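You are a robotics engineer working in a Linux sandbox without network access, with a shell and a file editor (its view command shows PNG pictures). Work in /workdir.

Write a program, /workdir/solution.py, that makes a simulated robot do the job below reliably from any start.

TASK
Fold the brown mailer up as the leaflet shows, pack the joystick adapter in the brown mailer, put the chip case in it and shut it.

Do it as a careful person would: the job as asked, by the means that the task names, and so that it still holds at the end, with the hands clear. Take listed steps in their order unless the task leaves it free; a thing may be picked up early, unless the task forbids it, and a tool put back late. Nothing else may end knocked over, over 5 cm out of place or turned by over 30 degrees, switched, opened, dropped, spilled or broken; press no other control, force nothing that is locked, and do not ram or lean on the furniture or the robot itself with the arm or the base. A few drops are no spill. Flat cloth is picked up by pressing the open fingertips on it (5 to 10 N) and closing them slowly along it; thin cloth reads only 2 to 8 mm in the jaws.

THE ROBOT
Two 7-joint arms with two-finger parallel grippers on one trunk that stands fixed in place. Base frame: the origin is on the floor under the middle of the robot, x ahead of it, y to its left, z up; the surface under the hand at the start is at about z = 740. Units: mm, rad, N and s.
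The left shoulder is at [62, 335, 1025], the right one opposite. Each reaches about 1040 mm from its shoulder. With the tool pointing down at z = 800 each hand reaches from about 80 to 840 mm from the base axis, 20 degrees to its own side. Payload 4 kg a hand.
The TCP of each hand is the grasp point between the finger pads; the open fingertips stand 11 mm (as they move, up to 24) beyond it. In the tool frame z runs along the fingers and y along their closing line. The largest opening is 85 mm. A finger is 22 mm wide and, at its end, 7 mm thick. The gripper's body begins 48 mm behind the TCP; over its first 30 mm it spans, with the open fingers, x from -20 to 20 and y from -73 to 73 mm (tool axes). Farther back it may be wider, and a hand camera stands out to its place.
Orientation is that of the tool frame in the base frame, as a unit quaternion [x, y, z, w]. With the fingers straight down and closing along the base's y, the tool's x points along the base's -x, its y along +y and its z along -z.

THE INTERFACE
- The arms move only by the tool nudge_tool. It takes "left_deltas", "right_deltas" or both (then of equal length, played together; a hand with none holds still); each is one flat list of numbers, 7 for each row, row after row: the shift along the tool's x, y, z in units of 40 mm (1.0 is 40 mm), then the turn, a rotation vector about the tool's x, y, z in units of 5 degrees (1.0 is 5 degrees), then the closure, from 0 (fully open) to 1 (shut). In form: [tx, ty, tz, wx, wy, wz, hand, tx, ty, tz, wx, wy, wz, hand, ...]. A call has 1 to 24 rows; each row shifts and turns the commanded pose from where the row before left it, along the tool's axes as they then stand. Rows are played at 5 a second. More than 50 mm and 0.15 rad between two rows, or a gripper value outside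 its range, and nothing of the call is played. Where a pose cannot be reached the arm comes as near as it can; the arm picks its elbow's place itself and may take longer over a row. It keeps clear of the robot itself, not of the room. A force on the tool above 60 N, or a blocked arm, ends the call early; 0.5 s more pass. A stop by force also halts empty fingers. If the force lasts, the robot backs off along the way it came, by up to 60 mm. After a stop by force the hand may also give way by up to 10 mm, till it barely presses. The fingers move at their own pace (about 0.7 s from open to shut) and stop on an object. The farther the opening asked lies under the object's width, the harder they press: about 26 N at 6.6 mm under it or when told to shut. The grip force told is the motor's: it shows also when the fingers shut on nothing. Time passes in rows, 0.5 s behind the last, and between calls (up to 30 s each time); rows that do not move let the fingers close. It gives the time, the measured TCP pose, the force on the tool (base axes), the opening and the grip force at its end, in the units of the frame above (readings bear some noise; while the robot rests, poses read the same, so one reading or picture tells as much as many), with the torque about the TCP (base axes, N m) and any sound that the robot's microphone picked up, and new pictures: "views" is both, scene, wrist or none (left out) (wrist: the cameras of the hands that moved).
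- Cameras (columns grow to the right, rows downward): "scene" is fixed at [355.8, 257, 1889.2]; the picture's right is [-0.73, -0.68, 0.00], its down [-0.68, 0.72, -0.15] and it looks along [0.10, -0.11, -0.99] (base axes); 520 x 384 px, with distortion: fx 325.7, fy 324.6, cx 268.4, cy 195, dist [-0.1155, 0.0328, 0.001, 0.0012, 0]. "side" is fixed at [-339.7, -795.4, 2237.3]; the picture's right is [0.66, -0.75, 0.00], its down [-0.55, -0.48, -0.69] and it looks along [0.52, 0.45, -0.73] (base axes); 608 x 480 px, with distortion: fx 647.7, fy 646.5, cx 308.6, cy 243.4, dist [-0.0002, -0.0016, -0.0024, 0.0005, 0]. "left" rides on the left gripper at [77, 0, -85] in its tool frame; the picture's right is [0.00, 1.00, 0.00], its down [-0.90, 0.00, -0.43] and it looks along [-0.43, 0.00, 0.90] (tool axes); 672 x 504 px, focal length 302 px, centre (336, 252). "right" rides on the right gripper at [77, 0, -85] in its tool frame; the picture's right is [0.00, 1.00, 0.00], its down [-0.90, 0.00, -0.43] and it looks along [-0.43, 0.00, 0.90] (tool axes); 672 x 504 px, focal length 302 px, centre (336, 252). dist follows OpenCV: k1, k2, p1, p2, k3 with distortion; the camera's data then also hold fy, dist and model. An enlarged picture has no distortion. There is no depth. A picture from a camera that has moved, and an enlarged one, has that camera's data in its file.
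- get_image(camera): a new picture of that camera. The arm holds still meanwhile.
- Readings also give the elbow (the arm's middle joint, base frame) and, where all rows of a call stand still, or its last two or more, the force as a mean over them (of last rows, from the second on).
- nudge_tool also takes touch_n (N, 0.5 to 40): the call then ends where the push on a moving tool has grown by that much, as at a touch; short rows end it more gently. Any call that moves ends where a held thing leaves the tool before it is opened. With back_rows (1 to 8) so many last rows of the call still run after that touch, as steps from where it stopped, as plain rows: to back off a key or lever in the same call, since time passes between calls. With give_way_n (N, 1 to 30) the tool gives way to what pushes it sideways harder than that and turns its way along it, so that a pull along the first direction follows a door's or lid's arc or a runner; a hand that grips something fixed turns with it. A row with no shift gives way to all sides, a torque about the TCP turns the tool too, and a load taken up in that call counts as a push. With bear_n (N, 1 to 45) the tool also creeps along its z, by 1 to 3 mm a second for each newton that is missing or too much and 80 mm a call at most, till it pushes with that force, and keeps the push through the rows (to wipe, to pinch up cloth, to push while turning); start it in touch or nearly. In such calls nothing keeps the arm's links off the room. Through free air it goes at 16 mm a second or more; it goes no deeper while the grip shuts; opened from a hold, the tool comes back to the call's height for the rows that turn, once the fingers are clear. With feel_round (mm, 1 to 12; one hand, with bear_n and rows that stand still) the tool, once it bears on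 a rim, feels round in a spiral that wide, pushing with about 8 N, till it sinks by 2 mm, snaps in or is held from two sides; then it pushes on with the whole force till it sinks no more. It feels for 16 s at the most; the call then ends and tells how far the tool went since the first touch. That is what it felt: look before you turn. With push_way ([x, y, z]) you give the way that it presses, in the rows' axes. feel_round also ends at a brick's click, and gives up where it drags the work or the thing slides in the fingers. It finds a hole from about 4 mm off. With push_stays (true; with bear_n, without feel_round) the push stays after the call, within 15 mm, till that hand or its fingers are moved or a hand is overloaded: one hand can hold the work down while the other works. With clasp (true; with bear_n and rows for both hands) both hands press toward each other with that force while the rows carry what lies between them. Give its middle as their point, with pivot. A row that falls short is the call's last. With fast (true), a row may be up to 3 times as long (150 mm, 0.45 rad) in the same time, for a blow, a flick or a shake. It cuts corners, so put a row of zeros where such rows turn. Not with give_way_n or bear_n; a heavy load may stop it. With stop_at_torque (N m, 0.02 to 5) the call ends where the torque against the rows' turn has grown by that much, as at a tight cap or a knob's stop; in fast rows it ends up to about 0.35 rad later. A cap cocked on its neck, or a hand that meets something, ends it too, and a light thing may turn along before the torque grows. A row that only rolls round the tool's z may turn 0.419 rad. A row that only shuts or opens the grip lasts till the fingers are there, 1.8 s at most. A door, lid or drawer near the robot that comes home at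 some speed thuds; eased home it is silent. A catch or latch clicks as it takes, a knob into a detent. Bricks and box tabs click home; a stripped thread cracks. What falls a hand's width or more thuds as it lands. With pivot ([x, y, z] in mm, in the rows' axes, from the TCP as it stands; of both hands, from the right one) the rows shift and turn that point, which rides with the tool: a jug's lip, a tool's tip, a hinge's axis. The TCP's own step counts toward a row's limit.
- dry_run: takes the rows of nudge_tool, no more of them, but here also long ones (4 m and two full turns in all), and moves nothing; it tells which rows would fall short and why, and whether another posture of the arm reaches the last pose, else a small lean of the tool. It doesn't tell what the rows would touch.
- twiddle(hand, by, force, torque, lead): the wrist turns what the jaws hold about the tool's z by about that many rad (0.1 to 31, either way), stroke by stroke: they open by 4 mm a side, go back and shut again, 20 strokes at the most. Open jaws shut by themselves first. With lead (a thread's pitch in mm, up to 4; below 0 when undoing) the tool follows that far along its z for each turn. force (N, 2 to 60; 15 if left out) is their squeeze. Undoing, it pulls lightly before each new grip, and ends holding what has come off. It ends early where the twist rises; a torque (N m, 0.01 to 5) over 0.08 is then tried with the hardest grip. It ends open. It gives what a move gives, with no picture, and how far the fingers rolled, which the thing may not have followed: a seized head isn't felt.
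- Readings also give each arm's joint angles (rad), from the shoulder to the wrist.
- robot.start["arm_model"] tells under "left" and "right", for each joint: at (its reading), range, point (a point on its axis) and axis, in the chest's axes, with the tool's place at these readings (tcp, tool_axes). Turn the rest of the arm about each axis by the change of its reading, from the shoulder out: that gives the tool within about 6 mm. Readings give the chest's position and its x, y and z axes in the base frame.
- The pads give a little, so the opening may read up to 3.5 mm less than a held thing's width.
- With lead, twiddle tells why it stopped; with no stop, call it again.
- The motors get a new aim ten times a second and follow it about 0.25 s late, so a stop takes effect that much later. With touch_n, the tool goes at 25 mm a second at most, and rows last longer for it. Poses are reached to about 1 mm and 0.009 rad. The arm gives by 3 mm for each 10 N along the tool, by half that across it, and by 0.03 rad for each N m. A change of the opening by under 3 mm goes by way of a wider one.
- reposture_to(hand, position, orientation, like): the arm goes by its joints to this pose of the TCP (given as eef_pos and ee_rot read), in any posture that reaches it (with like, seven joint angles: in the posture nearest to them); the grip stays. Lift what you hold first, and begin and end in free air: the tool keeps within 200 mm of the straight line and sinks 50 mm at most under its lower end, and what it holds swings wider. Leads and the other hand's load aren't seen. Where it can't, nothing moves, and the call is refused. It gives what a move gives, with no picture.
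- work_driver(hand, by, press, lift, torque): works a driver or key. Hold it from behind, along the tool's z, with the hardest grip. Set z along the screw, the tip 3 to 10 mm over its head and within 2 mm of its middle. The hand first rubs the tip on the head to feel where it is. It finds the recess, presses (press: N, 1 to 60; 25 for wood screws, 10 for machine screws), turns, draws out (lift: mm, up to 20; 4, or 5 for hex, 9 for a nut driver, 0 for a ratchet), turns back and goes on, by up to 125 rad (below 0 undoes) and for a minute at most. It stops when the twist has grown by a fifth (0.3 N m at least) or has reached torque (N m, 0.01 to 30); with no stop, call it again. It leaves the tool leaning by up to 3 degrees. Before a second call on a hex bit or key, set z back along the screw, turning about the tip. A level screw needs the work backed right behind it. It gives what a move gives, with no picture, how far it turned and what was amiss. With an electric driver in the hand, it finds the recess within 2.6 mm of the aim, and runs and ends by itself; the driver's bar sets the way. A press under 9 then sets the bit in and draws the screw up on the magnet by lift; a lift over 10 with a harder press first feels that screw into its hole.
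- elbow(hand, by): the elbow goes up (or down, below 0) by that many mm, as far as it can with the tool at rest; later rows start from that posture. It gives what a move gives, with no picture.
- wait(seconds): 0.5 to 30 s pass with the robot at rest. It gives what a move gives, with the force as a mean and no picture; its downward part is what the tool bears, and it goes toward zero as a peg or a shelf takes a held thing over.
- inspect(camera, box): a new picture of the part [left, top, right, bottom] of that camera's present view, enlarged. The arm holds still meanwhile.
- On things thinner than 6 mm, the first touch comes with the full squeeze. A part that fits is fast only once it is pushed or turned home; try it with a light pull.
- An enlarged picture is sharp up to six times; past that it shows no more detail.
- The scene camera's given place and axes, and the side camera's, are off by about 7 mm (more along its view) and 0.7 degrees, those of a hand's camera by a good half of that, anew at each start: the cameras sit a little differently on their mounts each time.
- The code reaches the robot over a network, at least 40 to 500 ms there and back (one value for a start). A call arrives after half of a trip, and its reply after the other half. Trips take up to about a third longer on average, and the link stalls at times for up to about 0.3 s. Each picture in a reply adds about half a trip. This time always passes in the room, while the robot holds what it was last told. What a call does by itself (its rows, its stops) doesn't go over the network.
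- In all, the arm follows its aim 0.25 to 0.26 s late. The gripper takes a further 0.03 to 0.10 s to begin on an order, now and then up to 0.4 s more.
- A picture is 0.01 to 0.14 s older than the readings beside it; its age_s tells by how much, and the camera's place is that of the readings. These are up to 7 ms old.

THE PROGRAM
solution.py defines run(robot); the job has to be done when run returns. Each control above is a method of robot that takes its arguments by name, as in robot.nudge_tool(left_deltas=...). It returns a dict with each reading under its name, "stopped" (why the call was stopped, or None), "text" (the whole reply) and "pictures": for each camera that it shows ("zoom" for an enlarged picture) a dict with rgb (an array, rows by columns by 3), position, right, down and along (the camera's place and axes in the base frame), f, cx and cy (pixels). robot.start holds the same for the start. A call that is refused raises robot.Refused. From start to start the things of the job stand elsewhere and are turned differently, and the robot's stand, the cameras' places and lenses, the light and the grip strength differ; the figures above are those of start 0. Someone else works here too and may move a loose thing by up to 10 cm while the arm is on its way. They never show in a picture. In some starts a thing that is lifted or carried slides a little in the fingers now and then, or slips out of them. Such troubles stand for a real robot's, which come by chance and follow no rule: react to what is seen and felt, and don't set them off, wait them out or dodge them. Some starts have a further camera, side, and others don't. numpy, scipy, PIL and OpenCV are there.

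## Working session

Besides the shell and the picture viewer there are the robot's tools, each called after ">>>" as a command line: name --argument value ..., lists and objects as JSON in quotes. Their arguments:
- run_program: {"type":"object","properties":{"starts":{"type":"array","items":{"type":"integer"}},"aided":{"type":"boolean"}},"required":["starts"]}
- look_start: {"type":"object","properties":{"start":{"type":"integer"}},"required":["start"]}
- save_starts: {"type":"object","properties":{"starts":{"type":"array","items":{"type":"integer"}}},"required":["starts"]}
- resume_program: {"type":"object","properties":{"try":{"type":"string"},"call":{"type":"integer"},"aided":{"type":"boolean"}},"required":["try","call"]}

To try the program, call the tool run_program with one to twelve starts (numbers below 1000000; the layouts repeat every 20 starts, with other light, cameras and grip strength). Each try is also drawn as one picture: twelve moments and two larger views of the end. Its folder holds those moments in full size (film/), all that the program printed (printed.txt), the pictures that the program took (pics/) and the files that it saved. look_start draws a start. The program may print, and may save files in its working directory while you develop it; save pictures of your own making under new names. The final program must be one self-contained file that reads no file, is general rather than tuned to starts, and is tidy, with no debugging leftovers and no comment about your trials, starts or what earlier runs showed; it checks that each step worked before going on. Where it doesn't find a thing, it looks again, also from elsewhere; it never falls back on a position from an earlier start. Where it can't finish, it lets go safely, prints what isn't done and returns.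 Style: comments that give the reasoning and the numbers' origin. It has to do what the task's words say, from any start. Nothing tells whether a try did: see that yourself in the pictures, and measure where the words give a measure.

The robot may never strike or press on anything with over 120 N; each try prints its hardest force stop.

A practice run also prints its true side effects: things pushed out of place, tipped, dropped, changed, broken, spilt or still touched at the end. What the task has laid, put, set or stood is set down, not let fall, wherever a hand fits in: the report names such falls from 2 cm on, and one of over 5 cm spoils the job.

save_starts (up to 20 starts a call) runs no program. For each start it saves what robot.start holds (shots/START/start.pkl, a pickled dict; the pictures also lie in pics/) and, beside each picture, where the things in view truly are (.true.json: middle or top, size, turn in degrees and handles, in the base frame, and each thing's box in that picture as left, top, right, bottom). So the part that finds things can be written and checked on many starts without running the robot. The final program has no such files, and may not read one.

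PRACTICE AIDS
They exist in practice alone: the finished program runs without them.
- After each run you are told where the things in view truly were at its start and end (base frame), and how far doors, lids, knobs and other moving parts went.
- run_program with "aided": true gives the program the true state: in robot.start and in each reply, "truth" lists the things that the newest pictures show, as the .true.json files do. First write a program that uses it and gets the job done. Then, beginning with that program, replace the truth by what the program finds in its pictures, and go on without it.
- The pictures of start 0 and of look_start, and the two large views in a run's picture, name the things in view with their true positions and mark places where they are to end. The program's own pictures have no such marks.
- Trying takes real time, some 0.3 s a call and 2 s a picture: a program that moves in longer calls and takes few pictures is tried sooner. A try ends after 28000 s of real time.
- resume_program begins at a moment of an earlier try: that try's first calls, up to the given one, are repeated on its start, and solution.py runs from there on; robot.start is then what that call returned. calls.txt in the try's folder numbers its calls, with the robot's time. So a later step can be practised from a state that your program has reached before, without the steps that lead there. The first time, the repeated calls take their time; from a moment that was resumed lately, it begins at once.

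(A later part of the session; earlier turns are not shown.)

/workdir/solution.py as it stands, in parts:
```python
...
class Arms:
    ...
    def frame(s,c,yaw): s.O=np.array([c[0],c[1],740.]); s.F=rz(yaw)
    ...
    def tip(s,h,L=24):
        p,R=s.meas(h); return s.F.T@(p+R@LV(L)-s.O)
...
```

View /workdir/tmp/m.png

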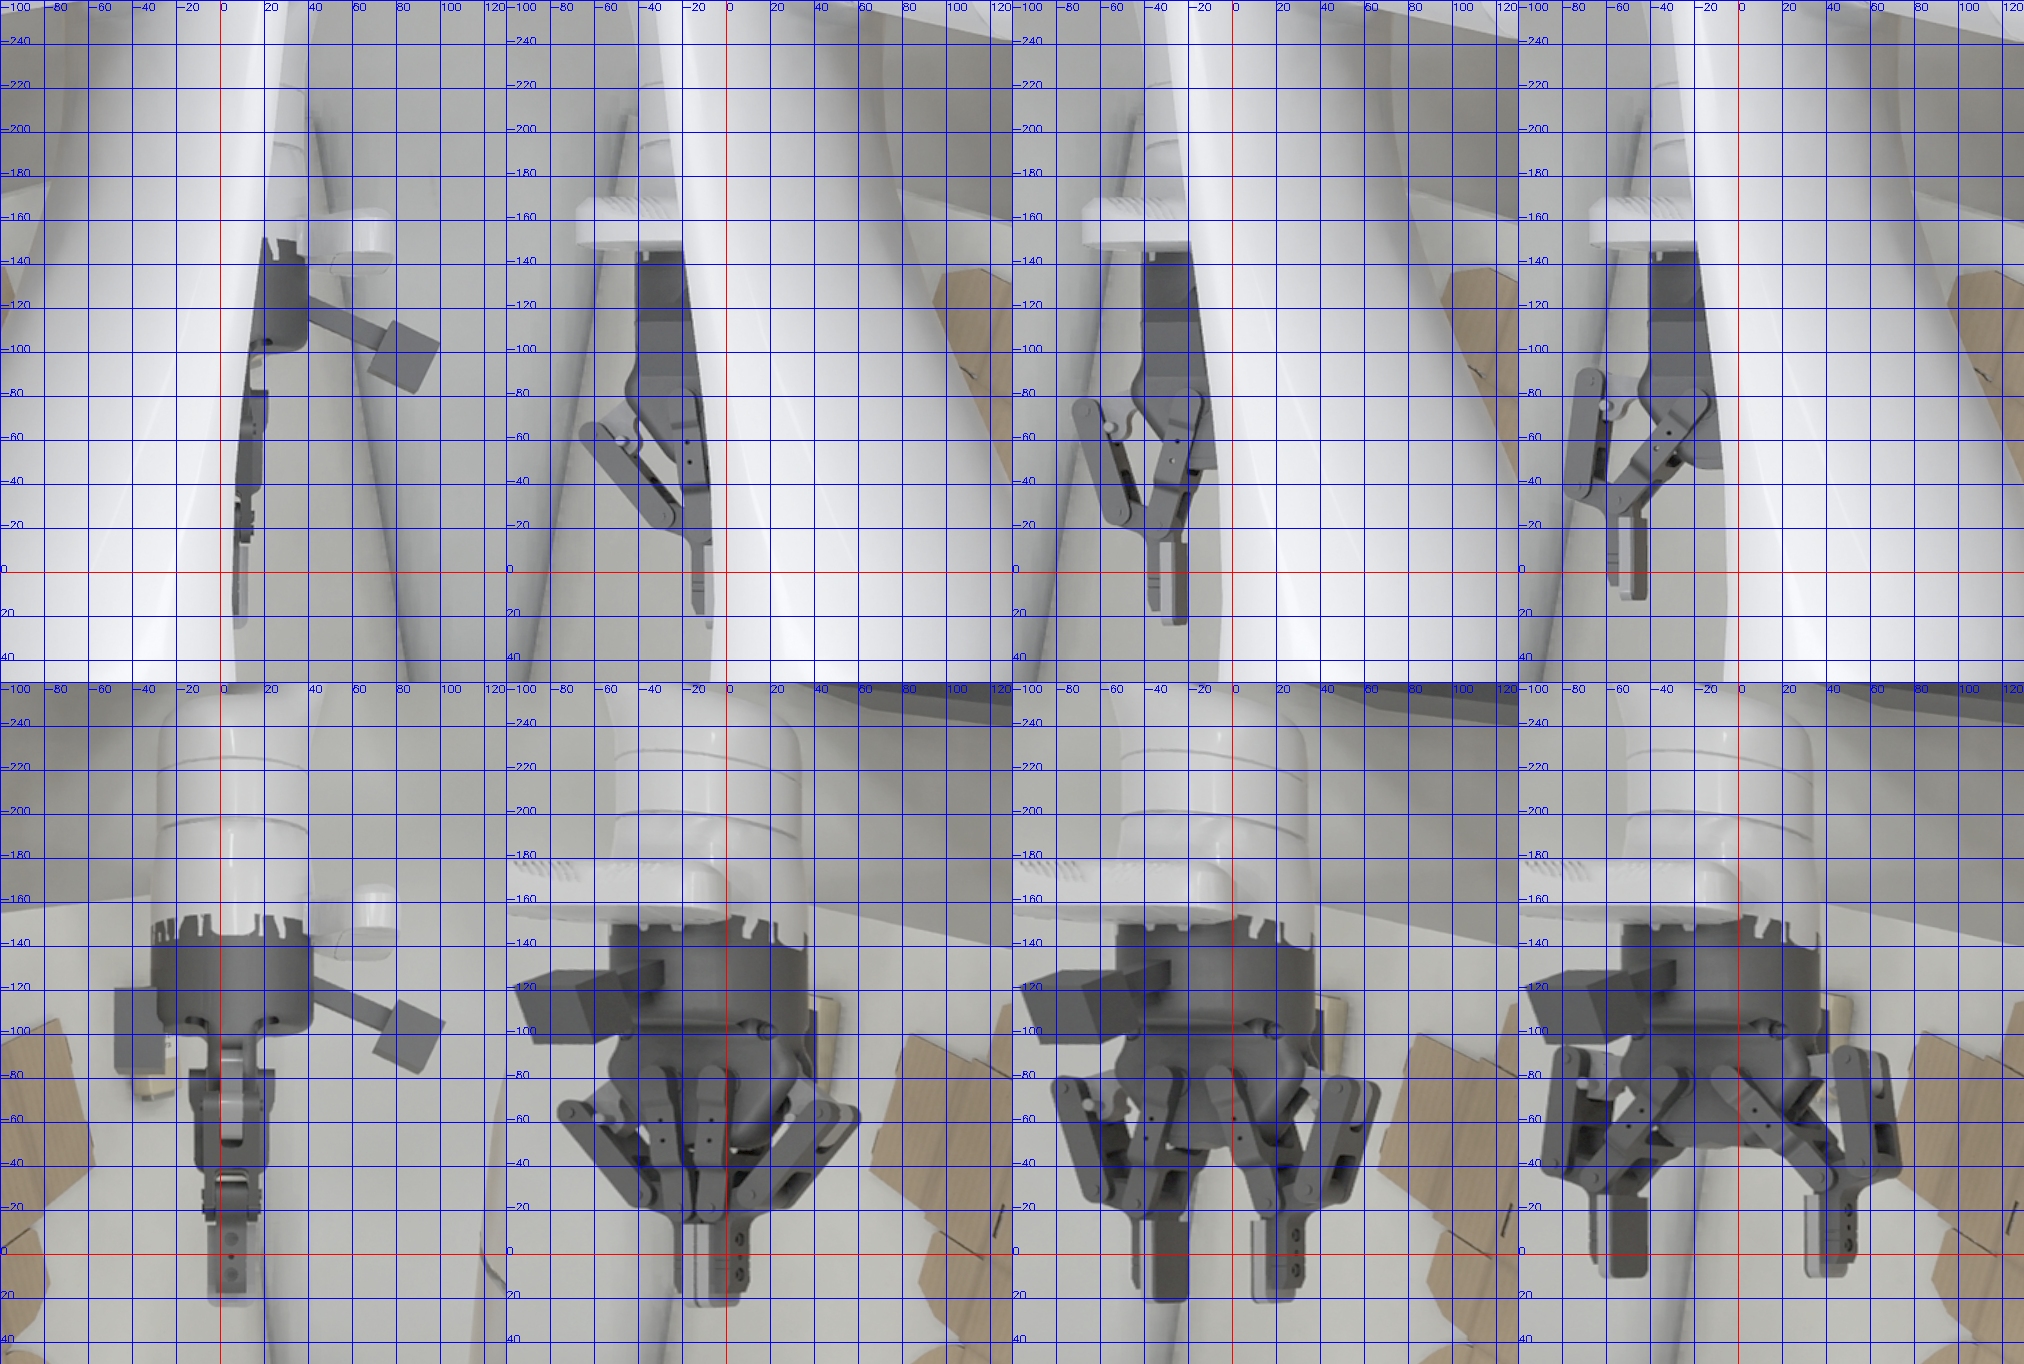

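```bash
cd /workdir
mkdir -p src; cat > src/10_motion.py <<'EOF'
import numpy as np
import cv2
from scipy.spatial.transform import Rotation

HANDS = ('left', 'right')
OTHER = {'left': 'right', 'right': 'left'}
TABLE = 740.0          # height of the table top in the base frame
OPEN = 85.0            # largest opening of the jaws
UP = np.array([0.0, 0.0, 1.0])
# The arm gives by 3 mm for 10 N along the tool and by half that across it.
GIVE = np.diag([0.15, 0.15, 0.3])


class Trouble(Exception):
    """A step did not work and cannot be made good."""


def vec(*parts):
    return np.array(parts, float)


def sin(deg):
    return np.sin(np.radians(deg))


def cos(deg):
    return np.cos(np.radians(deg))


def wrap(deg):
    return (deg + 180) % 360 - 180


def turn(axis, deg):
    axis = np.asarray(axis, float)
    return Rotation.from_rotvec(axis / np.linalg.norm(axis) * np.radians(deg)).as_matrix()


def attitude(camera, toward=0.0, lean=0.0):
    """Tool axes: fingers down, the hand camera at the bearing `camera`, then the
    wrist leant by `lean` degrees to the bearing `toward`."""
    x = vec(cos(camera), sin(camera), 0)
    upright = np.column_stack([x, np.cross(-UP, x), -UP])
    return turn((-sin(toward), cos(toward), 0), lean) @ upright


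def tip_reach(width):
    """How far the fingertips stand beyond the TCP: they swing on links of 57.5 mm,
    from 11 mm when open to 24 mm when shut."""
    return np.sqrt(57.5 ** 2 - (width / 2 - 5.7) ** 2) - 33.2


class Frame:
    """A place on the table and a bearing; z counts from the table top."""

    def __init__(self, x, y, yaw):
        self.x, self.y, self.yaw = float(x), float(y), float(yaw)
        self.origin = vec(x, y, TABLE)
        self.axes = turn(UP, yaw)

    def out(self, point):
        return self.origin + np.asarray(point, float) @ self.axes.T

    def into(self, point):
        return (np.asarray(point, float) - self.origin) @ self.axes

    def pose(self, tip, axes, width, pad=0, rows=None):
        """The hand with the point between its fingertips at `tip`, or with `pad` +-1
        the end of the pad on that side of the tool's y."""
        axes = self.axes @ axes
        return Pose(self.out(tip) - axes[:, 1] * pad * width / 2, axes, width, rows)


ROOM = Frame(0, 0, 0)


class Pose:
    """A hand's pose in the base frame, and in how many rows to get there."""

    def __init__(self, tip, axes, width, rows=None):
        self.tip, self.axes, self.width, self.rows = tip, axes, float(width), rows

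    @property
    def tcp(self):
        return self.tip - self.axes[:, 2] * tip_reach(self.width)

    def shifted(self, by=(0, 0, 0), width=None, rows=None):
        return Pose(self.tip + by, self.axes, self.width if width is None else width, rows)

    def pressing(self, force, rows=None):
        """The aim that makes the hand press with `force` on something at this pose."""
        return self.shifted(self.axes @ GIVE @ self.axes.T @ force, rows=rows)


class Arms:
    """Plays paths of poses as rows, and keeps track of what each hand was last told."""

    def __init__(self, robot):
        self.robot = robot
        self.reply = robot.start
        self.aim = {}
        self.bearing = {}
        for hand in HANDS:
            width = robot.start[hand + '_width']
            self.resync(hand, OPEN if width > 82 else width)
            self.bearing[hand] = self.camera_bearing(hand)

    def pose(self, hand):
        """The measured pose."""
        axes = Rotation.from_quat(self.reply[hand + '_ee_rot']).as_matrix()
        width = float(np.clip(self.reply[hand + '_width'], 0, OPEN))
        return Pose(self.reply[hand + '_eef_pos'] + axes[:, 2] * tip_reach(width), axes, width)

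    def force(self, hand):
        return np.array(self.reply.get(hand + '_mean force', self.reply[hand + '_ft_force']), float)

    def resync(self, hand, width):
        """Rows count from the commanded pose: the measured one plus what the arm gives."""
        now = self.pose(hand)
        aim = Pose(now.tcp + now.axes[:, 2] * tip_reach(width), now.axes, width)
        self.aim[hand] = aim.pressing(-self.force(hand))

    def camera_bearing(self, hand):
        """The bearing of the hand camera, unwound by the wrist's last joint."""
        now = self.pose(hand)
        forearm = now.tcp - now.axes[:, 2] * 310 - self.reply[hand + '_elbow']
        joint = np.degrees(self.reply[hand + '_joint angles'][6]) * (1 if hand == 'right' else -1)
        guess = np.degrees(np.arctan2(forearm[1], forearm[0])) + joint
        return guess + wrap(self.split(now.axes)[0] - guess)

    @staticmethod
    def split(axes):
        """The inverse of attitude()."""
        back = -axes[:, 2]
        toward = np.degrees(np.arctan2(back[1], back[0]))
        lean = np.degrees(np.arccos(np.clip(back[2], -1, 1)))
        x = turn((-sin(toward), cos(toward), 0), -lean) @ axes[:, 0]
        return np.degrees(np.arctan2(x[1], x[0])), toward, lean

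    def rows(self, start, path, step):
        """Cuts a path into rows within the limits of 50 mm and 0.15 rad."""
        poses = [start]
        for goal in path:
            last = poses[-1]
            twist = Rotation.from_matrix(last.axes.T @ goal.axes).as_rotvec()
            reach = np.linalg.norm(goal.tcp - last.tcp)
            count = max(reach / 46, np.linalg.norm(twist) / 0.145, goal.rows or reach / step, 1)
            count = int(np.ceil(count - 1e-6))
            for i in range(1, count + 1):
                share = i / count
                # Small changes of the opening go by way of a wider one, so they are made at once.
                steady = abs(goal.width - last.width) / count >= 3.5
                poses.append(Pose(last.tip + (goal.tip - last.tip) * share,
                                  last.axes @ Rotation.from_rotvec(twist * share).as_matrix(),
                                  last.width + (goal.width - last.width) * share if steady else goal.width))
        return poses

    @staticmethod
    def deltas(poses):
        flat = []
        for a, b in zip(poses, poses[1:]):
            flat += list(a.axes.T @ (b.tcp - a.tcp) / 40)
            flat += list(np.degrees(Rotation.from_matrix(a.axes.T @ b.axes).as_rotvec()) / 5)
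            flat.append(1 - b.width / OPEN)
        return [float(x) for x in flat]

    def move(self, paths, step=40, **options):
        """Plays the hands' paths together. Returns False if a force or a touch ended it early."""
        poses = {hand: self.rows(self.aim[hand], path, step) for hand, path in paths.items()}
        count = max(map(len, poses.values())) - 1
        for row in poses.values():
            row += [row[-1]] * (count + 1 - len(row))
        views = options.pop('views', None)
        for first in range(0, count, 24):
            part = {hand: row[first:first + 25] for hand, row in poses.items()}
            if views and first + 24 >= count:
                options['views'] = views
            self.reply = self.robot.nudge_tool(
                **{hand + '_deltas': self.deltas(row) for hand, row in part.items()}, **options)
            for hand, row in part.items():
                self.settle(hand, row[-1], bool(self.reply['stopped']) or 'bear_n' in options)
            if self.reply['stopped']:
                return False
        return True

    def settle(self, hand, aim, unsure):
        """Takes `aim` as the commanded pose unless the readings say otherwise."""
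        self.resync(hand, aim.width)
        found = self.aim[hand]
        twist = Rotation.from_matrix(found.axes.T @ aim.axes).magnitude()
        self.miss = (np.linalg.norm(found.tip - aim.tip), np.degrees(twist))
        if not unsure and self.miss[0] < 3.5 and twist < 0.05:
            self.aim[hand] = aim.shifted()
        self.bearing[hand] += wrap(self.split(aim.axes)[0] - self.bearing[hand])

    def wait(self, seconds):
        self.reply = self.robot.wait(seconds=seconds)

    def raise_elbow(self, hand):
        self.reply = self.robot.elbow(hand=hand, by=200)
        self.resync(hand, self.aim[hand].width)

    def transit(self, hand, goal, height, bearing=None):
        """A path up to `height`, across and down to `goal`, rolling the wrist the way
        that keeps its last joint off its stops."""
        start = self.aim[hand]
        camera, toward, lean = self.split(goal.axes)
        middle = 35 if hand == 'right' else -35
        camera = middle + wrap(camera - middle) if bearing is None else bearing
        _, toward0, lean0 = self.split(start.axes)
        tilt0, tilt1 = lean0 * vec(cos(toward0), sin(toward0)), lean * vec(cos(toward), sin(toward))
        top0 = vec(*start.tip[:2], max(TABLE + height, start.tip[2]))
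        top1 = vec(*goal.tip[:2], max(TABLE + height, goal.tip[2]))
        path = [Pose(top0, start.axes, start.width)] if top0[2] > start.tip[2] + 1 else []
        count = int(max(np.linalg.norm(top1 - top0) / 42, 1,
                        np.hypot(camera - self.bearing[hand], np.linalg.norm(tilt1 - tilt0)) / 7.8) + 0.999)
        for share in np.arange(1, count + 1) / count:
            tilt = tilt0 + (tilt1 - tilt0) * share
            axes = attitude(self.bearing[hand] + (camera - self.bearing[hand]) * share,
                            np.degrees(np.arctan2(tilt[1], tilt[0])), np.linalg.norm(tilt))
            path.append(Pose(top0 + (top1 - top0) * share, axes, goal.width, 1))
        if top1[2] > goal.tip[2] + 1:
            path.append(goal)
        return path
EOF
cat > dev/dbg.py <<'EOF'

# ---- dev helpers
np.set_printoptions(precision=1,suppress=True,linewidth=200)
class Dbg: frame=ROOM; n=0; T={}; pics=True
def short(n): return ''.join(w[0] for w in n.split()[2:]) if n.startswith('brown mailer ') else n[:4]
def note_truth(r,show=True):
    T=r.get('truth') or []
    o=[]
    for t in T:
        Dbg.T[t['name']]=t
        if t['name']=='brown mailer': o.append(f" M{Dbg.frame.into(t['centre'])} y{wrap(t['yaw']-Dbg.frame.yaw):.1f} t{t['tilt']}")
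        if 'now' in t and abs(t['now'])>0.9:
            k=short(t['name']); k={'brown mailer left lid wing':'lW','brown mailer right lid wing':'rW'}.get(t['name'],k)
            o.append(k+f"={t['now']:.0f}")
    if show and T: print('    T',' '.join(sorted(o)))
class Spy:
    def __init__(s,r): s.r=r; s.start=r.start; s.Refused=r.Refused; note_truth(r.start,False)
    def __getattr__(s,k):
        def f(**kw):
            r=getattr(s.r,k)(**kw); Dbg.n+=1
            if k in('get_image','inspect'): print(f'#{Dbg.n} pic'); note_truth(r)
            return r
        return f
_move=Arms.move; _wait=Arms.wait
def _report(a,hands,paths=None):
    F=Dbg.frame
    for h in hands:
        p=a.pose(h); s=''
        if paths:
            g=paths[h][-1]; s=f'd{(p.tip-g.tip)@F.axes} e{np.degrees(Rotation.from_matrix(p.axes.T@g.axes).magnitude()):.0f}'
        q=np.array(a.reply[h+'_joint angles']); lim=np.array([3.05,2.2,3.05,2.53,3.05,2.04,3.05]); near=[f'J{i+1}={q[i]:.2f}' for i in range(7) if abs(q[i])>lim[i]-0.2 or (i==3 and q[i]<0.3)]
        print(f"#{Dbg.n} {a.reply['time_s']:.0f}s {h[0]} {F.into(p.tip)} {s} F{a.force(h)@F.axes} w{p.width:.1f}",*near,f"ey{a.reply[h+'_elbow'][1]:.0f}",(a.reply['stopped'] or '')[:70],a.reply.get('sound',''))
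def move(a,paths,step=40,**kw):
    ok=_move(a,paths,step,**kw); _report(a,list(paths),paths)
    if kw.get('views'): note_truth(a.reply)
    return ok
def wait(a,t): _wait(a,t); _report(a,HANDS)
Arms.move=move; Arms.wait=wait
def peek(a,cam='side'):
    return a.robot.get_image(camera=cam)
def true_frame(a,cam='scene',name='brown mailer'):
    Dbg.T.pop(name,None)
    for c in (cam,'side','left','right'):
        peek(a,c)
        if name in Dbg.T: break
    t=Dbg.T[name]; f=Frame(t['centre'][0],t['centre'][1],t['yaw'])
    if name=='brown mailer': Dbg.frame=f
    return f
EOF
cat > dev/mk.sh <<'EOF'
#!/bin/sh
# usage: dev/mk.sh  < run-function   -> solution.py = src + dbg + stdin
cd /workdir; cat src/*.py dev/dbg.py > solution.py; cat >> solution.py; python3 -m py_compile solution.py
EOF
chmod +x dev/mk.sh
cat > src/30_walls.py <<'EOF'


# ---------------------------------------------------------------- the mailer
# Its frame: u along the length, v toward the lid, from the middle of the floor.
# Sizes are those of the die-cut blank; hinges lie in the middle of the 3 mm card.
CARD = 3.0
WALL_V = 56.5          # front and back hinges
WALL = 60.0            # height of the front wall
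LID_END = 282.0        # far edge of the tuck flap


def hold_floor(arms, hand, box, spot, axes, height, force=25):
    """Pins the blank with the shut fingertips. The aim lies under the card by what the
    arm gives at that force, so the hold lasts while the other hand works."""
    sag = abs(axes[2, 0]) * 11 + abs(axes[2, 1]) * 7.5     # the lowest corner of the leaning tips
    touch = box.pose((*spot, CARD + sag), axes, 0)
    above = touch.shifted(10 * UP)
    return arms.transit(hand, above, height) + [above, touch.shifted(rows=2), touch.pressing(-force * UP, rows=3)]


def panel_point(side, across, angle, radius, clear=0.0):
    """A point `clear` behind the outer face of the front (side -1) or back (+1) wall."""
    off = CARD / 2 + clear
    return vec(across, side * (WALL_V + radius * cos(angle) + off * sin(angle)),
               CARD / 2 + radius * sin(angle) - off * cos(angle))


def lift_edge(arms, hand, box, side, across, length, camera, force, rise):
    """Gets a finger under a flat panel: the outer pad of the open jaws bears on the
    panel's edge, friction carries the edge up, and the pad leans back till the edge
    slides onto it."""
    out = 90 * side
    pad = int(np.sign(attitude(camera)[1, 1] * side))

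    def at(point, lean, rows=None):
        return box.pose(point, attitude(camera, out, lean), OPEN, pad, rows)

    edge = vec(across, side * (WALL_V + length + 4), 0.6)
    arms.move({hand: [at(edge + 8 * UP, 4), at(edge, 4, 3), at(edge, 4, 1)]})
    way = list(attitude(camera, out, 4).T @ vec(0, -side, 0))
    arms.move({hand: [at(edge, 4, 9)]}, bear_n=force, push_way=way)
    first = box.into(arms.aim[hand].tip + arms.aim[hand].axes[:, 1] * pad * OPEN / 2)
    shares = np.r_[0.03, 0.07, np.linspace(0.12, 1, 12), 1, 1, 1]
    arc = [at(first + vec(0, side * length * (cos(rise * s) - 1), length * sin(rise * s)),
              4 + 46 * max(0, s - 0.1) / 0.9, 1) for s in shares]
    arms.move({hand: arc}, bear_n=force, push_way=way, views='wrist')
    return pad


def crease_wall(arms, hand, box, side, across, camera, start, lean):
    """Presses a half risen wall over to 152 degrees and holds it there: a crease keeps
    six tenths of its fold after some 12 s, so the wall then stands upright."""
    def at(angle, rows=1):
        tilt = np.interp(angle, (85, 140), (lean, 28))
        # The tips are 15 mm thick; their upper corner touches.
        clear = 7.5 * abs(sin(tilt + 90 - (90 - (180 - angle) + 0) - 0)) if False else 7.5 * abs(cos(angle + tilt - 90))
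        return box.pose(panel_point(side, across, angle, 45, clear), attitude(camera, 90 * side, tilt), 0, rows=rows)

    first = at(start)
    outside = first.shifted(box.axes @ vec(0, side * 30, 0))
    arms.move({hand: [outside, first.shifted(rows=3)] + [at(a) for a in np.arange(start + 10, 136, 10)]
               + [at(140), at(145), at(149), at(152), at(152, 3)]})
    for _ in range(3):
        lag = (arms.pose(hand).tip - at(152).tip)[2]
        if lag < 0.7 or arms.force(hand)[2] > 40:
            break
        aim = arms.aim[hand].shifted(at(152).tip - arms.pose(hand).tip, rows=2)
        arms.move({hand: [aim, aim]})
    arms.wait(12)
    peek(arms)
    back = [at(a) for a in (145, 135, 120, 105, 90, 80)]
    arms.move({hand: back + [back[-1].shifted(box.axes @ vec(0, side * 25, 10))]})


def fold_back_wall(arms, box):
    holder, hand, camera = 'left', 'right', 180
    length = LID_END - WALL_V
    hover = box.pose((0, LID_END + 4, 30), attitude(camera, 90, 4), OPEN, int(np.sign(attitude(camera)[1, 1])))
    arms.move({holder: hold_floor(arms, holder, box, (0, -35), attitude(-90, -90, 33), 80),
               hand: arms.transit(hand, hover, 100)})
    pad = lift_edge(arms, hand, box, 1, 0, length, camera, 5, 18)
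    path = [box.pose(panel_point(1, 0, a, length - 24), attitude(camera, 90, np.interp(a, (50, 115), (50, 0))),
                     np.interp(a, (55, 75), (OPEN, 35)), pad, 3 if a == 25 else None)
            for a in range(25, 116, 10)]
    arms.move({hand: path + [path[-1]]}, views='wrist')
    peek(arms)
    # Back with the panel till it rests, then off it and round to the wall itself.
    off = box.pose(panel_point(1, 0, 45, length + 25), attitude(camera, 90, 55), 35, pad)
    low = box.pose((0, 215, 50), attitude(camera, 90, 60), 0)
    arms.move({hand: path[-2:1:-1] + [off, box.pose((0, 255, 110), attitude(camera, 90, 60), 0), low]})
    peek(arms)
    crease_wall(arms, hand, box, 1, 0, camera, 55, 60)
    peek(arms)
EOF
sed -i 's/clear = 7.5 \* abs(sin(tilt + 90 - (90 - (180 - angle) + 0) - 0)) if False else /clear = /' src/30_walls.py
cat > src/50_items.py <<'EOF'


def grasp_axes(hand, item):
    """Fingers down and closing across the item, in the roll that suits the wrist."""
    middle = 35 if hand == 'right' else -35
    camera = item.yaw + 90
    if abs(wrap(camera - middle)) > 90:
        camera += 180
    return attitude(camera)
EOF
dev/mk.sh <<'EOF'
def run(robot):
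    a=Arms(Spy(robot)); print(a.bearing)
    box=true_frame(a); chip=true_frame(a,name='chip case'); xc=463
    for h in HANDS: a.raise_elbow(h)
    G=grasp_axes('right',chip); Dbg.frame=ROOM
    a.move({'right':a.transit('right',ROOM.pose((chip.x,chip.y,30),G,62),120)+[ROOM.pose((chip.x,chip.y,4),G,62,rows=4)]})
    a.move({'right':[ROOM.pose((chip.x,chip.y,4),G,28,rows=1),ROOM.pose((chip.x,chip.y,4),G,28,rows=2)]})
    G=attitude(90)
    a.move({'right':a.transit('right',ROOM.pose((xc+150,-290,15),G,28),40)+[ROOM.pose((xc+150,-290,4.5),G,28,rows=3),ROOM.pose((xc+150,-290,4.5),G,28,rows=1),ROOM.pose((xc+150,-290,4.5),G,55,rows=1),ROOM.pose((xc+150,-290,120),G,55)]})
    rot=wrap(180-box.yaw); c0=-20-rot/2
    P=lambda s,z,rows=None: ROOM.pose((box.x+(xc-box.x)*s,box.y*(1-s),z),attitude(c0+rot*s),70,rows=rows)
    a.move({'left':a.transit('left',P(0,15),100)+[P(0,3,3),P(0,1.5,1)]})
    a.move({'left':[P(0,1.5,3)]+[P(s,1.5,1) for s in np.linspace(0,1,19)[1:]]+[P(1,1.5,2)]},bear_n=9)
    a.move({'left':[P(1,20,2),P(1,100)]})
    box=true_frame(a); print(box.x,box.y,box.yaw)
    fold_back_wall(a,box)
EOF
```

```text
(no output)
```

>>> run_program --starts '[16]' --aided true

```text
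start 16: the program ran to its end; ended at 64 s after 32 calls; force stops 0; side effects: chip case was let fall 4 cm into its place; picture: runs/022_start16/film.png
truly, at the start (base frame, mm): brown mailer middle [478.0, 65.0, 741.0], turned -79.0 degrees; joystick adapter middle [417.0, 369.0, 748.0], turned 88.0 degrees; brown mailer inside top [482.0, 66.0, 743.0], turned -79.0 degrees; chip case middle [435.0, -211.0, 748.0], turned 39.0 degrees; brown mailer right wall top middle [508.0, -90.0, 741.0], turned to 0.0 degrees (shut 90.0, open 0.0); brown mailer right inner wall middle [514.0, -123.0, 741.0], turned to 0.0 degrees (shut 90.0, open 0.0); brown mailer right outer wall middle [501.0, -57.0, 741.0], turned to -0.0 degrees (shut 90.0, open 0.0); brown mailer right back ear middle [584.0, -32.0, 741.0], turned to 0.0 degrees (shut 90.0, open 0.0); brown mailer left inner wall middle [442.0, 253.0, 741.0], turned to 0.0 degrees (shut 90.0, open 0.0); brown mailer right front ear middle [415.0, -64.0, 741.0], turned to -0.0 degrees (shut 90.0, open 0.0); brown mailer left back ear middle [540.0, 194.0, 741.0], turned to 0.0 degrees (shut 90.0, open 0.0); brown mailer left wall top middle [448.0, 220.0, 741.0], turned to 0.0 degrees (shut 90.0, open 0.0); brown mailer left lid wing middle [628.0, 200.0, 741.0], turned to 0.0 degrees (shut 90.0, open 0.0); brown mailer left outer wall middle [455.0, 187.0, 741.0], turned to -0.0 degrees (shut 90.0, open 0.0); brown mailer right lid wing middle [668.0, -5.0, 741.0], turned to 0.0 degrees (shut 90.0, open 0.0); brown mailer back wall middle [564.0, 81.0, 741.0], turned to -0.0 degrees (shut 90.0, open 0.0)
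truly, at the end (base frame, mm): brown mailer middle [482.0, 55.0, 741.0], turned -81.0 degrees; joystick adapter middle [417.0, 369.0, 748.0], turned 88.0 degrees; brown mailer inside top [486.0, 56.0, 743.0], turned -81.0 degrees; chip case middle [578.0, -269.0, 748.0], turned -132.0 degrees; brown mailer front wall middle [396.0, 42.0, 742.0], turned to 0.0 degrees (shut 90.0, open 0.0); brown mailer right outer wall middle [501.0, -67.0, 742.0], turned to 0.1 degrees (shut 90.0, open 0.0); brown mailer right front ear middle [415.0, -71.0, 742.0], turned to 0.0 degrees (shut 90.0, open 0.0); brown mailer right wall top middle [506.0, -101.0, 742.0], turned to -0.0 degrees (shut 90.0, open 0.0); brown mailer back wall middle [568.0, 68.0, 742.0], turned to 0.0 degrees (shut 90.0, open 0.0); brown mailer right back ear middle [584.0, -45.0, 742.0], turned to 0.0 degrees (shut 90.0, open 0.0); brown mailer right inner wall middle [511.0, -134.0, 742.0], turned to -0.0 degrees (shut 90.0, open 0.0); brown mailer left outer wall middle [463.0, 178.0, 742.0], turned to 0.0 degrees (shut 90.0, open 0.0); brown mailer left front ear middle [380.0, 156.0, 742.0], turned to 0.0 degrees (shut 90.0, open 0.0); brown mailer left back ear middle [549.0, 182.0, 742.0], turned to 0.0 degrees (shut 90.0, open 0.0); brown mailer lid middle [652.0, 81.0, 742.0], turned to -0.0 degrees (shut 90.0, open 0.0); brown mailer right lid wing middle [669.0, -22.0, 742.0], turned to 0.0 degrees (shut 90.0, open 0.0)
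truly, parts that move: brown mailer right wall top turns from 90 (shut) to 0 (open) degrees: 0 at the start, 0 to 0 on the way, -0 at the end; brown mailer right inner wall turns from 90 (shut) to 0 (open) degrees: 0 at the start, 0 to 0 on the way, -0 at the end; brown mailer right outer wall turns from 90 (shut) to 0 (open) degrees: -0 at the start, -0 to 0.1 on the way, 0.1 at the end; brown mailer right back ear turns from 90 (shut) to 0 (open) degrees: 0 at the start, 0 to 0 on the way, 0 at the end; brown mailer left inner wall turns from 90 (shut) to 0 (open) degrees: 0 at the start, 0 to 0 on the way, 0 at the end; brown mailer right front ear turns from 90 (shut) to 0 (open) degrees: -0 at the start, -0 to -0 on the way, 0 at the end; brown mailer left back ear turns from 90 (shut) to 0 (open) degrees: 0 at the start, 0 to 0 on the way, 0 at the end; brown mailer left wall top turns from 90 (shut) to 0 (open) degrees: 0 at the start, 0 to 0 on the way, 0 at the end
{'left': np.float64(180.0), 'right': np.float64(180.0)}
#1 pic
    T  M[478.  65.   1.] y-79.0 t0
#2 pic
    T  M[0. 0. 1.] y0.0 t0
#6 13s r [ 435.4 -211.2    3.4] d[ 0.4 -0.2 -0.6] e0 F[0.7 0.6 0.5] w62.6 ey-171  
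#7 14s r [ 434.8 -211.4    4.6] d[-0.2 -0.4  0.6] e0 F[0.2 0.1 0.2] w38.3 ey-175  
#9 21s r [ 574.8 -273.5   40.4] d[-38.2  16.5 -79.6] e47 F[-0.1 -0.6 -0.1] w38.3 J6=1.89 J7=-3.05 ey-51  
#11 27s l [477.4  65.    2.9] d[-0.6  0.   1.4] e0 F[0.2 0.7 1.4] w70.4 ey205  
#12 35s l [465.9   6.4   2.6] d[2.9 6.4 1.1] e10 F[-2.1  2.8  9.9] w68.5 ey27  
#13 36s l [465.8   6.    3.4] d[  2.8   6.  -96.6] e10 F[ 0.  -0.5 -0.4] w70.8 ey13 stopped in row 1 (left hand): the held thing left the tool; the comman 
#14 pic
    T  M[482.  55.   1.] y-81.0 t0
482.0 55.0 -81.0
#16 39s l [ 45.7 -23.1  73.9] d[45.7 10.2 71.3] e108 F[-0.2  0.  -0.4] w0.0 ey46  
#16 39s r [337.2  40.1 108.6] d[ 337.2 -203.5   75.6] e38 F[-0.  -0.7  1. ] w84.7 J6=1.92 J7=-3.06 ey-51  
#17 40s r [337.1  40.2 108.7] d[ 337.1 -203.4  105.1] e38 F[-0.1  0.1  0.5] w84.7 J6=1.92 J7=-3.06 ey-51  
#18 41s r [337.2  40.1 108.7] d[ 337.2 -203.5  105.1] e38 F[-0.2  0.3  0.2] w84.7 J6=1.92 J7=-3.06 ey-51  
#19 42s r [337.1  39.1 108. ] d[  26.     3.8 -102.9] e62 F[ 0.3 -0.   1. ] w84.7 J6=1.99 J7=-3.06 ey-56  
    T  M[0. 0. 1.] y0.0 t0
#20 43s r [336.9  39.2 108.3] d[336.9  84.  -76.5] e38 F[-0.3  1.  -0.2] w84.7 J6=1.99 J7=-3.06 ey-58  
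    T  M[0. 0. 1.] y0.0 t0
#21 pic
    T  M[0. 0. 1.] y0.0 t0
#22 44s r [335.9  39.   96.3] d[ 335.9 -176.    46.3] e70 F[-0.3  0.1 -0.7] w35.3 J6=2.00 J7=-3.06 ey-56  
#23 pic
    T  M[0. 0. 1.] y0.0 t0
#25 47s r [335.9  39.   95.3] d[335.9  21.5  71.3] e47 F[-0.3 -0.2 -0. ] w0.2 J6=2.00 J7=-3.06 ey-56  
#26 48s r [335.1  38.9  95.1] d[335.   21.4  71.1] e0 F[ 0.  -0.6  0.5] w0.2 J6=2.03 J7=-3.06 ey-60  
#27 49s r [333.3  38.1  95. ] d[333.3  20.5  71.2] e0 F[-0.1  0.4 -0.1] w0.2 J6=2.01 J7=-3.06 ey-58  
#28 50s r [332.6  38.1  94.5] d[332.6  20.7  70.5] e0 F[0.3 0.2 0.9] w0.2 J6=2.03 J7=-3.06 ey-55  
#29 62s l [ 45.7 -23.2  74. ]  F[ 0.  -0.   0.1] w0.0 ey46  
#29 62s r [332.5  38.1  94.6]  F[-0.1 -0.1 -0. ] w0.2 J6=2.03 J7=-3.06 ey-55  
#30 pic
    T  M[0. 0. 1.] y0.0 t0
#31 63s r [332.5  38.1  94.6] d[332.5 -57.4  39.9] e70 F[ 0.4 -0.5 -0.1] w0.2 J6=2.03 J7=-3.06 ey-55  
#32 pic
    T  M[0. 0. 1.] y0.0 t0
```

View /workdir/runs/022_start16/film.png

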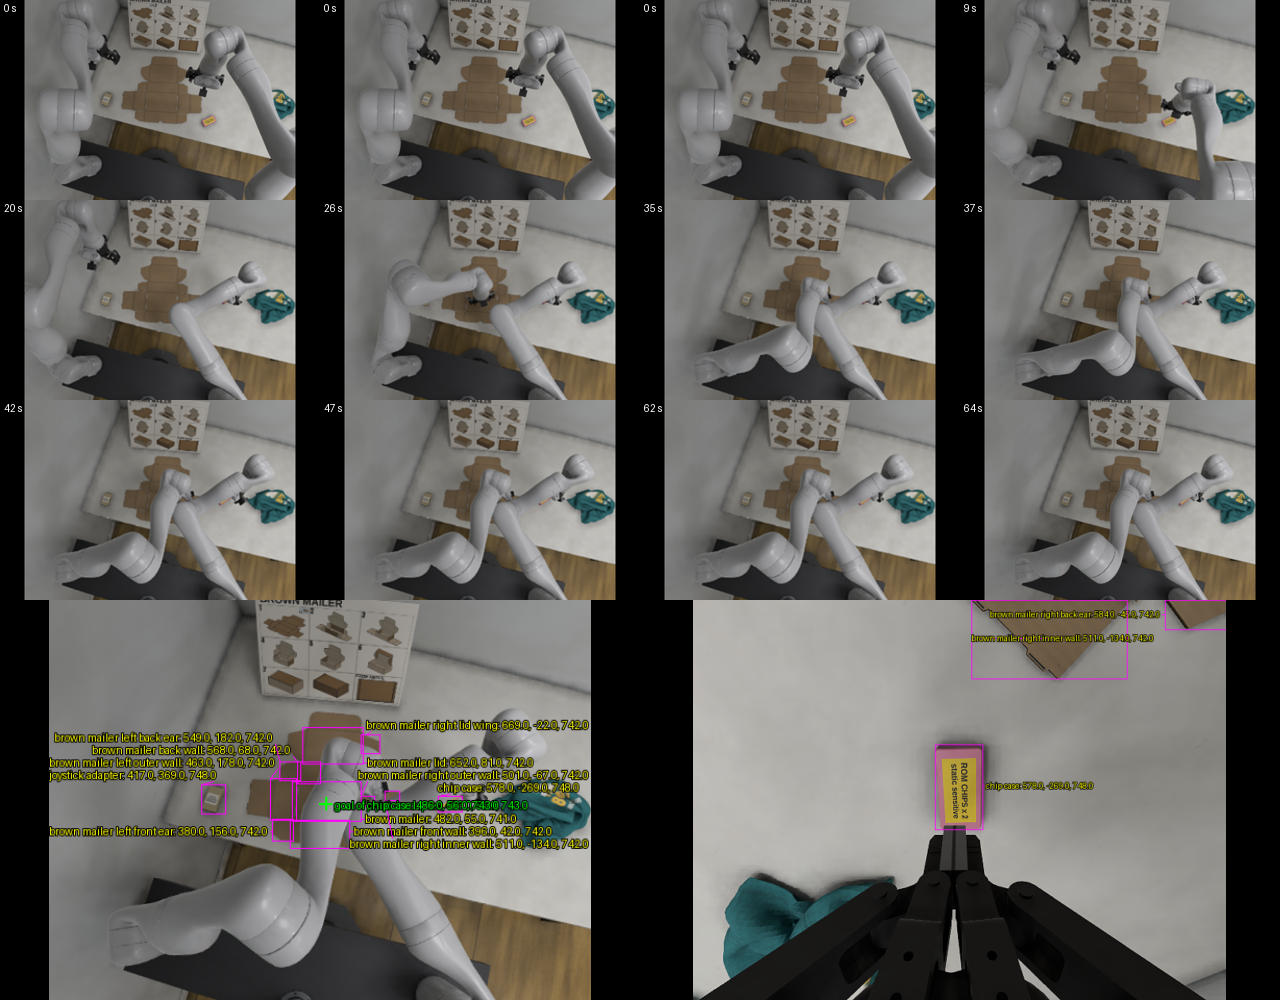

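```bash
cd /workdir; cat runs/022_start16/calls.txt | head -14; ls runs/022_start16 runs/022_start16/pics; cat runs/022_start16/pics/001_scene.json 2>/dev/null | head -30
```

```text
1 0.2 s get_image
2 0.4 s get_image
3 2.6 s elbow
4 3.9 s elbow
5 9.3 s nudge_tool
6 12.6 s nudge_tool
7 13.8 s nudge_tool
8 19.7 s nudge_tool
9 20.7 s nudge_tool
10 26.2 s nudge_tool
11 27.4 s nudge_tool
12 35.3 s nudge_tool
13 36.4 s nudge_tool
14 36.5 s get_image
runs/022_start16:
calls.txt
film
film.png
pics
printed.txt
solution.py

runs/022_start16/pics:
000_left.json
000_left.png
000_right.json
000_right.png
000_scene.json
000_scene.png
000_side.json
000_side.png
001_scene.json
001_scene.png
002_scene.json
002_scene.png
018_scene.json
018_scene.png
023_right.json
023_right.png
025_right.json
025_right.png
026_side.json
026_side.png
028_side.json
028_side.png
037_side.json
037_side.png
039_side.json
039_side.png
{"position": [228.7, -10.7, 1763.3], "right": [0.2276, -0.9738, 0.0], "down": [-0.9416, -0.2201, -0.2549], "along": [0.2482, 0.058, -0.967], "f": 362.7, "cx": 268.4, "cy": 195.0, "fy": 361.5, "dist": [-0.1155, 0.0328, 0.001, 0.0012, 0], "model": "radial", "age_s": 0.116}
```

```bash
cd /workdir; python3 - <<'EOF'
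import re
s=open('src/10_motion.py').read()
s=s.replace("        self.bearing = {}\n","").replace("            self.bearing[hand] = self.camera_bearing(hand)\n","")
s=s.replace("        self.bearing[hand] += wrap(self.split(aim.axes)[0] - self.bearing[hand])\n","")
s=s.replace("        _, toward0, lean0 = self.split(start.axes)\n","        camera0, toward0, lean0 = self.split(start.axes)\n        camera0 += 360 * round((self.camera_bearing(hand) - camera0) / 360)\n")
s=s.replace("self.bearing[hand]","camera0")
open('src/10_motion.py','w').write(s)
s=open('dev/dbg.py').read()
s=s.replace("f\"ey{a.reply[h+'_elbow'][1]:.0f}\",","f\"ey{a.reply[h+'_elbow'][1]:.0f}\",(' '.join(f'{x:.2f}' for x in q) if Dbg.joints else ''),").replace("pics=True","joints=False")
open('dev/dbg.py','w').write(s)
EOF
dev/mk.sh <<'EOF'
def run(robot):
    a=Arms(Spy(robot)); Dbg.joints=True; _report(a,HANDS)
    for h in HANDS: a.raise_elbow(h)
    _report(a,HANDS)
    def go(c,p,toward=0,lean=0):
        print('go',c,p,toward,lean)
        a.move({'left':a.transit('left',ROOM.pose(p,attitude(c,toward,lean),85),0,c),'right':a.transit('right',ROOM.pose((p[0],-p[1],p[2]),attitude(-c,-toward,lean),85),0,-c)})
    go(90,(480,250,120)); go(0,(480,250,120)); go(-90,(480,250,120)); go(-170,(480,250,120)); go(0,(480,250,120)); go(0,(480,120,80)); go(0,(480,120,80),90,45); go(0,(480,120,80)); go(0,(480,250,120))
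    for h in HANDS: a.raise_elbow(h)
    _report(a,HANDS)
EOF
```

```text
(no output)
```

>>> run_program --starts '[16]'

```text
start 16: the program ran to its end; ended at 34 s after 14 calls; force stops 0; side effects: none; picture: runs/023_start16/film.png
truly, at the start (base frame, mm): brown mailer middle [478.0, 65.0, 741.0], turned -79.0 degrees; joystick adapter middle [417.0, 369.0, 748.0], turned 88.0 degrees; brown mailer inside top [482.0, 66.0, 743.0], turned -79.0 degrees; chip case middle [435.0, -211.0, 748.0], turned 39.0 degrees; brown mailer right wall top middle [508.0, -90.0, 741.0], turned to 0.0 degrees (shut 90.0, open 0.0); brown mailer right inner wall middle [514.0, -123.0, 741.0], turned to 0.0 degrees (shut 90.0, open 0.0); brown mailer right outer wall middle [501.0, -57.0, 741.0], turned to -0.0 degrees (shut 90.0, open 0.0); brown mailer right back ear middle [584.0, -32.0, 741.0], turned to 0.0 degrees (shut 90.0, open 0.0); brown mailer left inner wall middle [442.0, 253.0, 741.0], turned to 0.0 degrees (shut 90.0, open 0.0); brown mailer right front ear middle [415.0, -64.0, 741.0], turned to -0.0 degrees (shut 90.0, open 0.0); brown mailer left back ear middle [540.0, 194.0, 741.0], turned to 0.0 degrees (shut 90.0, open 0.0); brown mailer left wall top middle [448.0, 220.0, 741.0], turned to 0.0 degrees (shut 90.0, open 0.0); brown mailer left lid wing middle [628.0, 200.0, 741.0], turned to 0.0 degrees (shut 90.0, open 0.0); brown mailer left outer wall middle [455.0, 187.0, 741.0], turned to -0.0 degrees (shut 90.0, open 0.0); brown mailer right lid wing middle [668.0, -5.0, 741.0], turned to 0.0 degrees (shut 90.0, open 0.0); brown mailer back wall middle [564.0, 81.0, 741.0], turned to -0.0 degrees (shut 90.0, open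 0.0)
truly, at the end (base frame, mm): brown mailer middle [478.0, 65.0, 741.0], turned -79.0 degrees; joystick adapter middle [417.0, 369.0, 748.0], turned 88.0 degrees; brown mailer inside top [482.0, 66.0, 743.0], turned -79.0 degrees; chip case middle [435.0, -211.0, 748.0], turned 39.0 degrees; brown mailer left inner wall middle [442.0, 253.0, 741.0], turned to 0.0 degrees (shut 90.0, open 0.0); brown mailer left wall top middle [448.0, 220.0, 741.0], turned to 0.0 degrees (shut 90.0, open 0.0); brown mailer left outer wall middle [455.0, 187.0, 741.0], turned to -0.0 degrees (shut 90.0, open 0.0); brown mailer left back ear middle [540.0, 194.0, 741.0], turned to 0.0 degrees (shut 90.0, open 0.0); brown mailer right inner wall middle [514.0, -123.0, 741.0], turned to 0.0 degrees (shut 90.0, open 0.0); brown mailer left front ear middle [372.0, 162.0, 741.0], turned to -0.0 degrees (shut 90.0, open 0.0); brown mailer left lid wing middle [628.0, 200.0, 741.0], turned to 0.0 degrees (shut 90.0, open 0.0); brown mailer right wall top middle [508.0, -90.0, 741.0], turned to 0.0 degrees (shut 90.0, open 0.0); brown mailer back wall middle [564.0, 81.0, 741.0], turned to -0.0 degrees (shut 90.0, open 0.0); brown mailer right outer wall middle [501.0, -57.0, 741.0], turned to -0.0 degrees (shut 90.0, open 0.0); brown mailer right front ear middle [415.0, -64.0, 741.0], turned to -0.0 degrees (shut 90.0, open 0.0); brown mailer front wall middle [393.0, 48.0, 741.0], turned to 0.0 degrees (shut 90.0, open 0.0)
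truly, parts that move: brown mailer right wall top turns from 90 (shut) to 0 (open) degrees: 0 at the start, 0 to 0 on the way, 0 at the end; brown mailer right inner wall turns from 90 (shut) to 0 (open) degrees: 0 at the start, 0 to 0 on the way, 0 at the end; brown mailer right outer wall turns from 90 (shut) to 0 (open) degrees: -0 at the start, -0 to -0 on the way, -0 at the end; brown mailer right back ear turns from 90 (shut) to 0 (open) degrees: 0 at the start, 0 to 0 on the way, 0 at the end; brown mailer left inner wall turns from 90 (shut) to 0 (open) degrees: 0 at the start, 0 to 0 on the way, 0 at the end; brown mailer right front ear turns from 90 (shut) to 0 (open) degrees: -0 at the start, -0 to -0 on the way, -0 at the end; brown mailer left back ear turns from 90 (shut) to 0 (open) degrees: 0 at the start, 0 to 0 on the way, 0 at the end; brown mailer left wall top turns from 90 (shut) to 0 (open) degrees: 0 at the start, 0 to 0 on the way, 0 at the end
2 1.82 0.28 0.84 -0.45  
#5 15s r [ 480.6 -249.9  119.7] d[ 0.6  0.1 -0.3] e0 F[ 1.3 -0.1 -0.7] w85.0 ey-242 0.47 0.51 0.40 1.84 -0.25 0.84 0.06  
go -90 (480, 250, 120) 0 0
#6 18s l [479.8 249.6 119.2] d[-0.2 -0.4 -0.8] e0 F[ 0.4 -0.3 -1.4] w84.8 ey429 -0.36 0.66 -0.84 1.81 0.59 0.95 0.84  
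#6 18s r [ 480.2 -250.6  120.3] d[ 0.2 -0.6  0.3] e0 F[-0.8 -0.1  0.8] w85.0 ey-302 0.17 0.49 -0.02 1.83 0.02 0.82 1.37  
go -170 (480, 250, 120) 0 0
#7 21s l [482.1 242.7 129.9] d[ 2.1 -7.3  9.9] e50 F[-1.  -0.2 -0.5] w84.8 ey429 -0.37 0.65 -0.90 1.81 0.65 0.97 1.28 stopped in row 6 (left hand): the arm was blocked (upper arm on someth 
#7 21s r [ 481.  -250.2  119.8] d[ 1.  -0.2 -0.2] e52 F[-0.5  0.4  0.2] w85.0 ey-318 0.09 0.50 -0.13 1.83 0.09 0.81 1.80 stopped in row 6 (left hand): the arm was blocked (upper arm on someth 
go 0 (480, 250, 120) 0 0
#8 24s l [479.7 250.1 121. ] d[-0.3  0.1  1. ] e0 F[0.5 0.3 0.5] w84.8 ey348 -0.06 0.52 -0.36 1.82 0.24 0.84 -0.41  
#8 24s r [ 479.5 -250.1  119.6] d[-0.5 -0.1 -0.4] e0 F[ 0.4 -0.1  0.2] w85.0 ey-238 0.48 0.51 0.42 1.85 -0.26 0.84 0.07  
go 0 (480, 120, 80) 0 0
#9 26s l [479.9 119.8  80.7] d[-0.1 -0.2  0.7] e0 F[ 0.2  0.  -0.3] w84.8 ey270 0.26 0.66 -0.31 1.72 0.26 0.81 -0.69  
#9 26s r [ 478.  -119.9   78.8] d[-2.   0.1 -1.2] e0 F[-0.5 -0.4 -0.3] w85.0 ey-169 0.71 0.65 0.37 1.74 -0.30 0.81 -0.20  
go 0 (480, 120, 80) 90 45
#10 29s l [478.2 119.1  80.3] d[-1.8 -0.9  0.3] e16 F[-1.2  0.5 -0.1] w84.8 ey426 -0.33 0.76 -0.69 1.91 -0.09 0.49 -0.10 stopped in row 6 (left hand): the arm was blocked (upper arm on someth 
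#10 29s r [ 477.7 -119.1   79. ] d[-2.3  0.9 -1. ] e16 F[ 0.1 -0.5  0. ] w85.0 ey-323 0.05 0.64 -0.12 1.92 -0.75 0.65 0.48 stopped in row 6 (left hand): the arm was blocked (upper arm on someth 
go 0 (480, 120, 80) 0 0
#11 30s l [479.2 119.5  80.7] d[-0.8 -0.5  0.7] e0 F[0.1 0.4 0.2] w84.8 ey255 0.32 0.65 -0.22 1.73 0.18 0.79 -0.62  
#11 30s r [ 480.8 -119.9   79.7] d[ 0.8  0.1 -0.3] e0 F[0.4 0.3 0.4] w85.0 ey-177 0.66 0.64 0.31 1.74 -0.27 0.79 -0.22  
go 0 (480, 250, 120) 0 0
#12 32s l [479.5 251.2 120.2] d[-0.5  1.2  0.2] e0 F[0.3 0.7 0.5] w84.8 ey330 0.02 0.50 -0.24 1.83 0.15 0.82 -0.33  
#12 32s r [ 481.3 -250.   119.8] d[ 1.3 -0.  -0.2] e0 F[ 0.   0.8 -0.2] w85.0 ey-257 0.41 0.50 0.32 1.84 -0.22 0.83 0.03  
#14 34s l [479.5 250.9 120.1]  F[-0.3  0.6  0.5] w84.8 ey330 0.02 0.51 -0.23 1.83 0.15 0.82 -0.33  
#14 34s r [ 481.3 -249.7  119.6]  F[-0.7  0.1  0.3] w85.0 ey-253 0.41 0.50 0.33 1.84 -0.21 0.83 0.02
```

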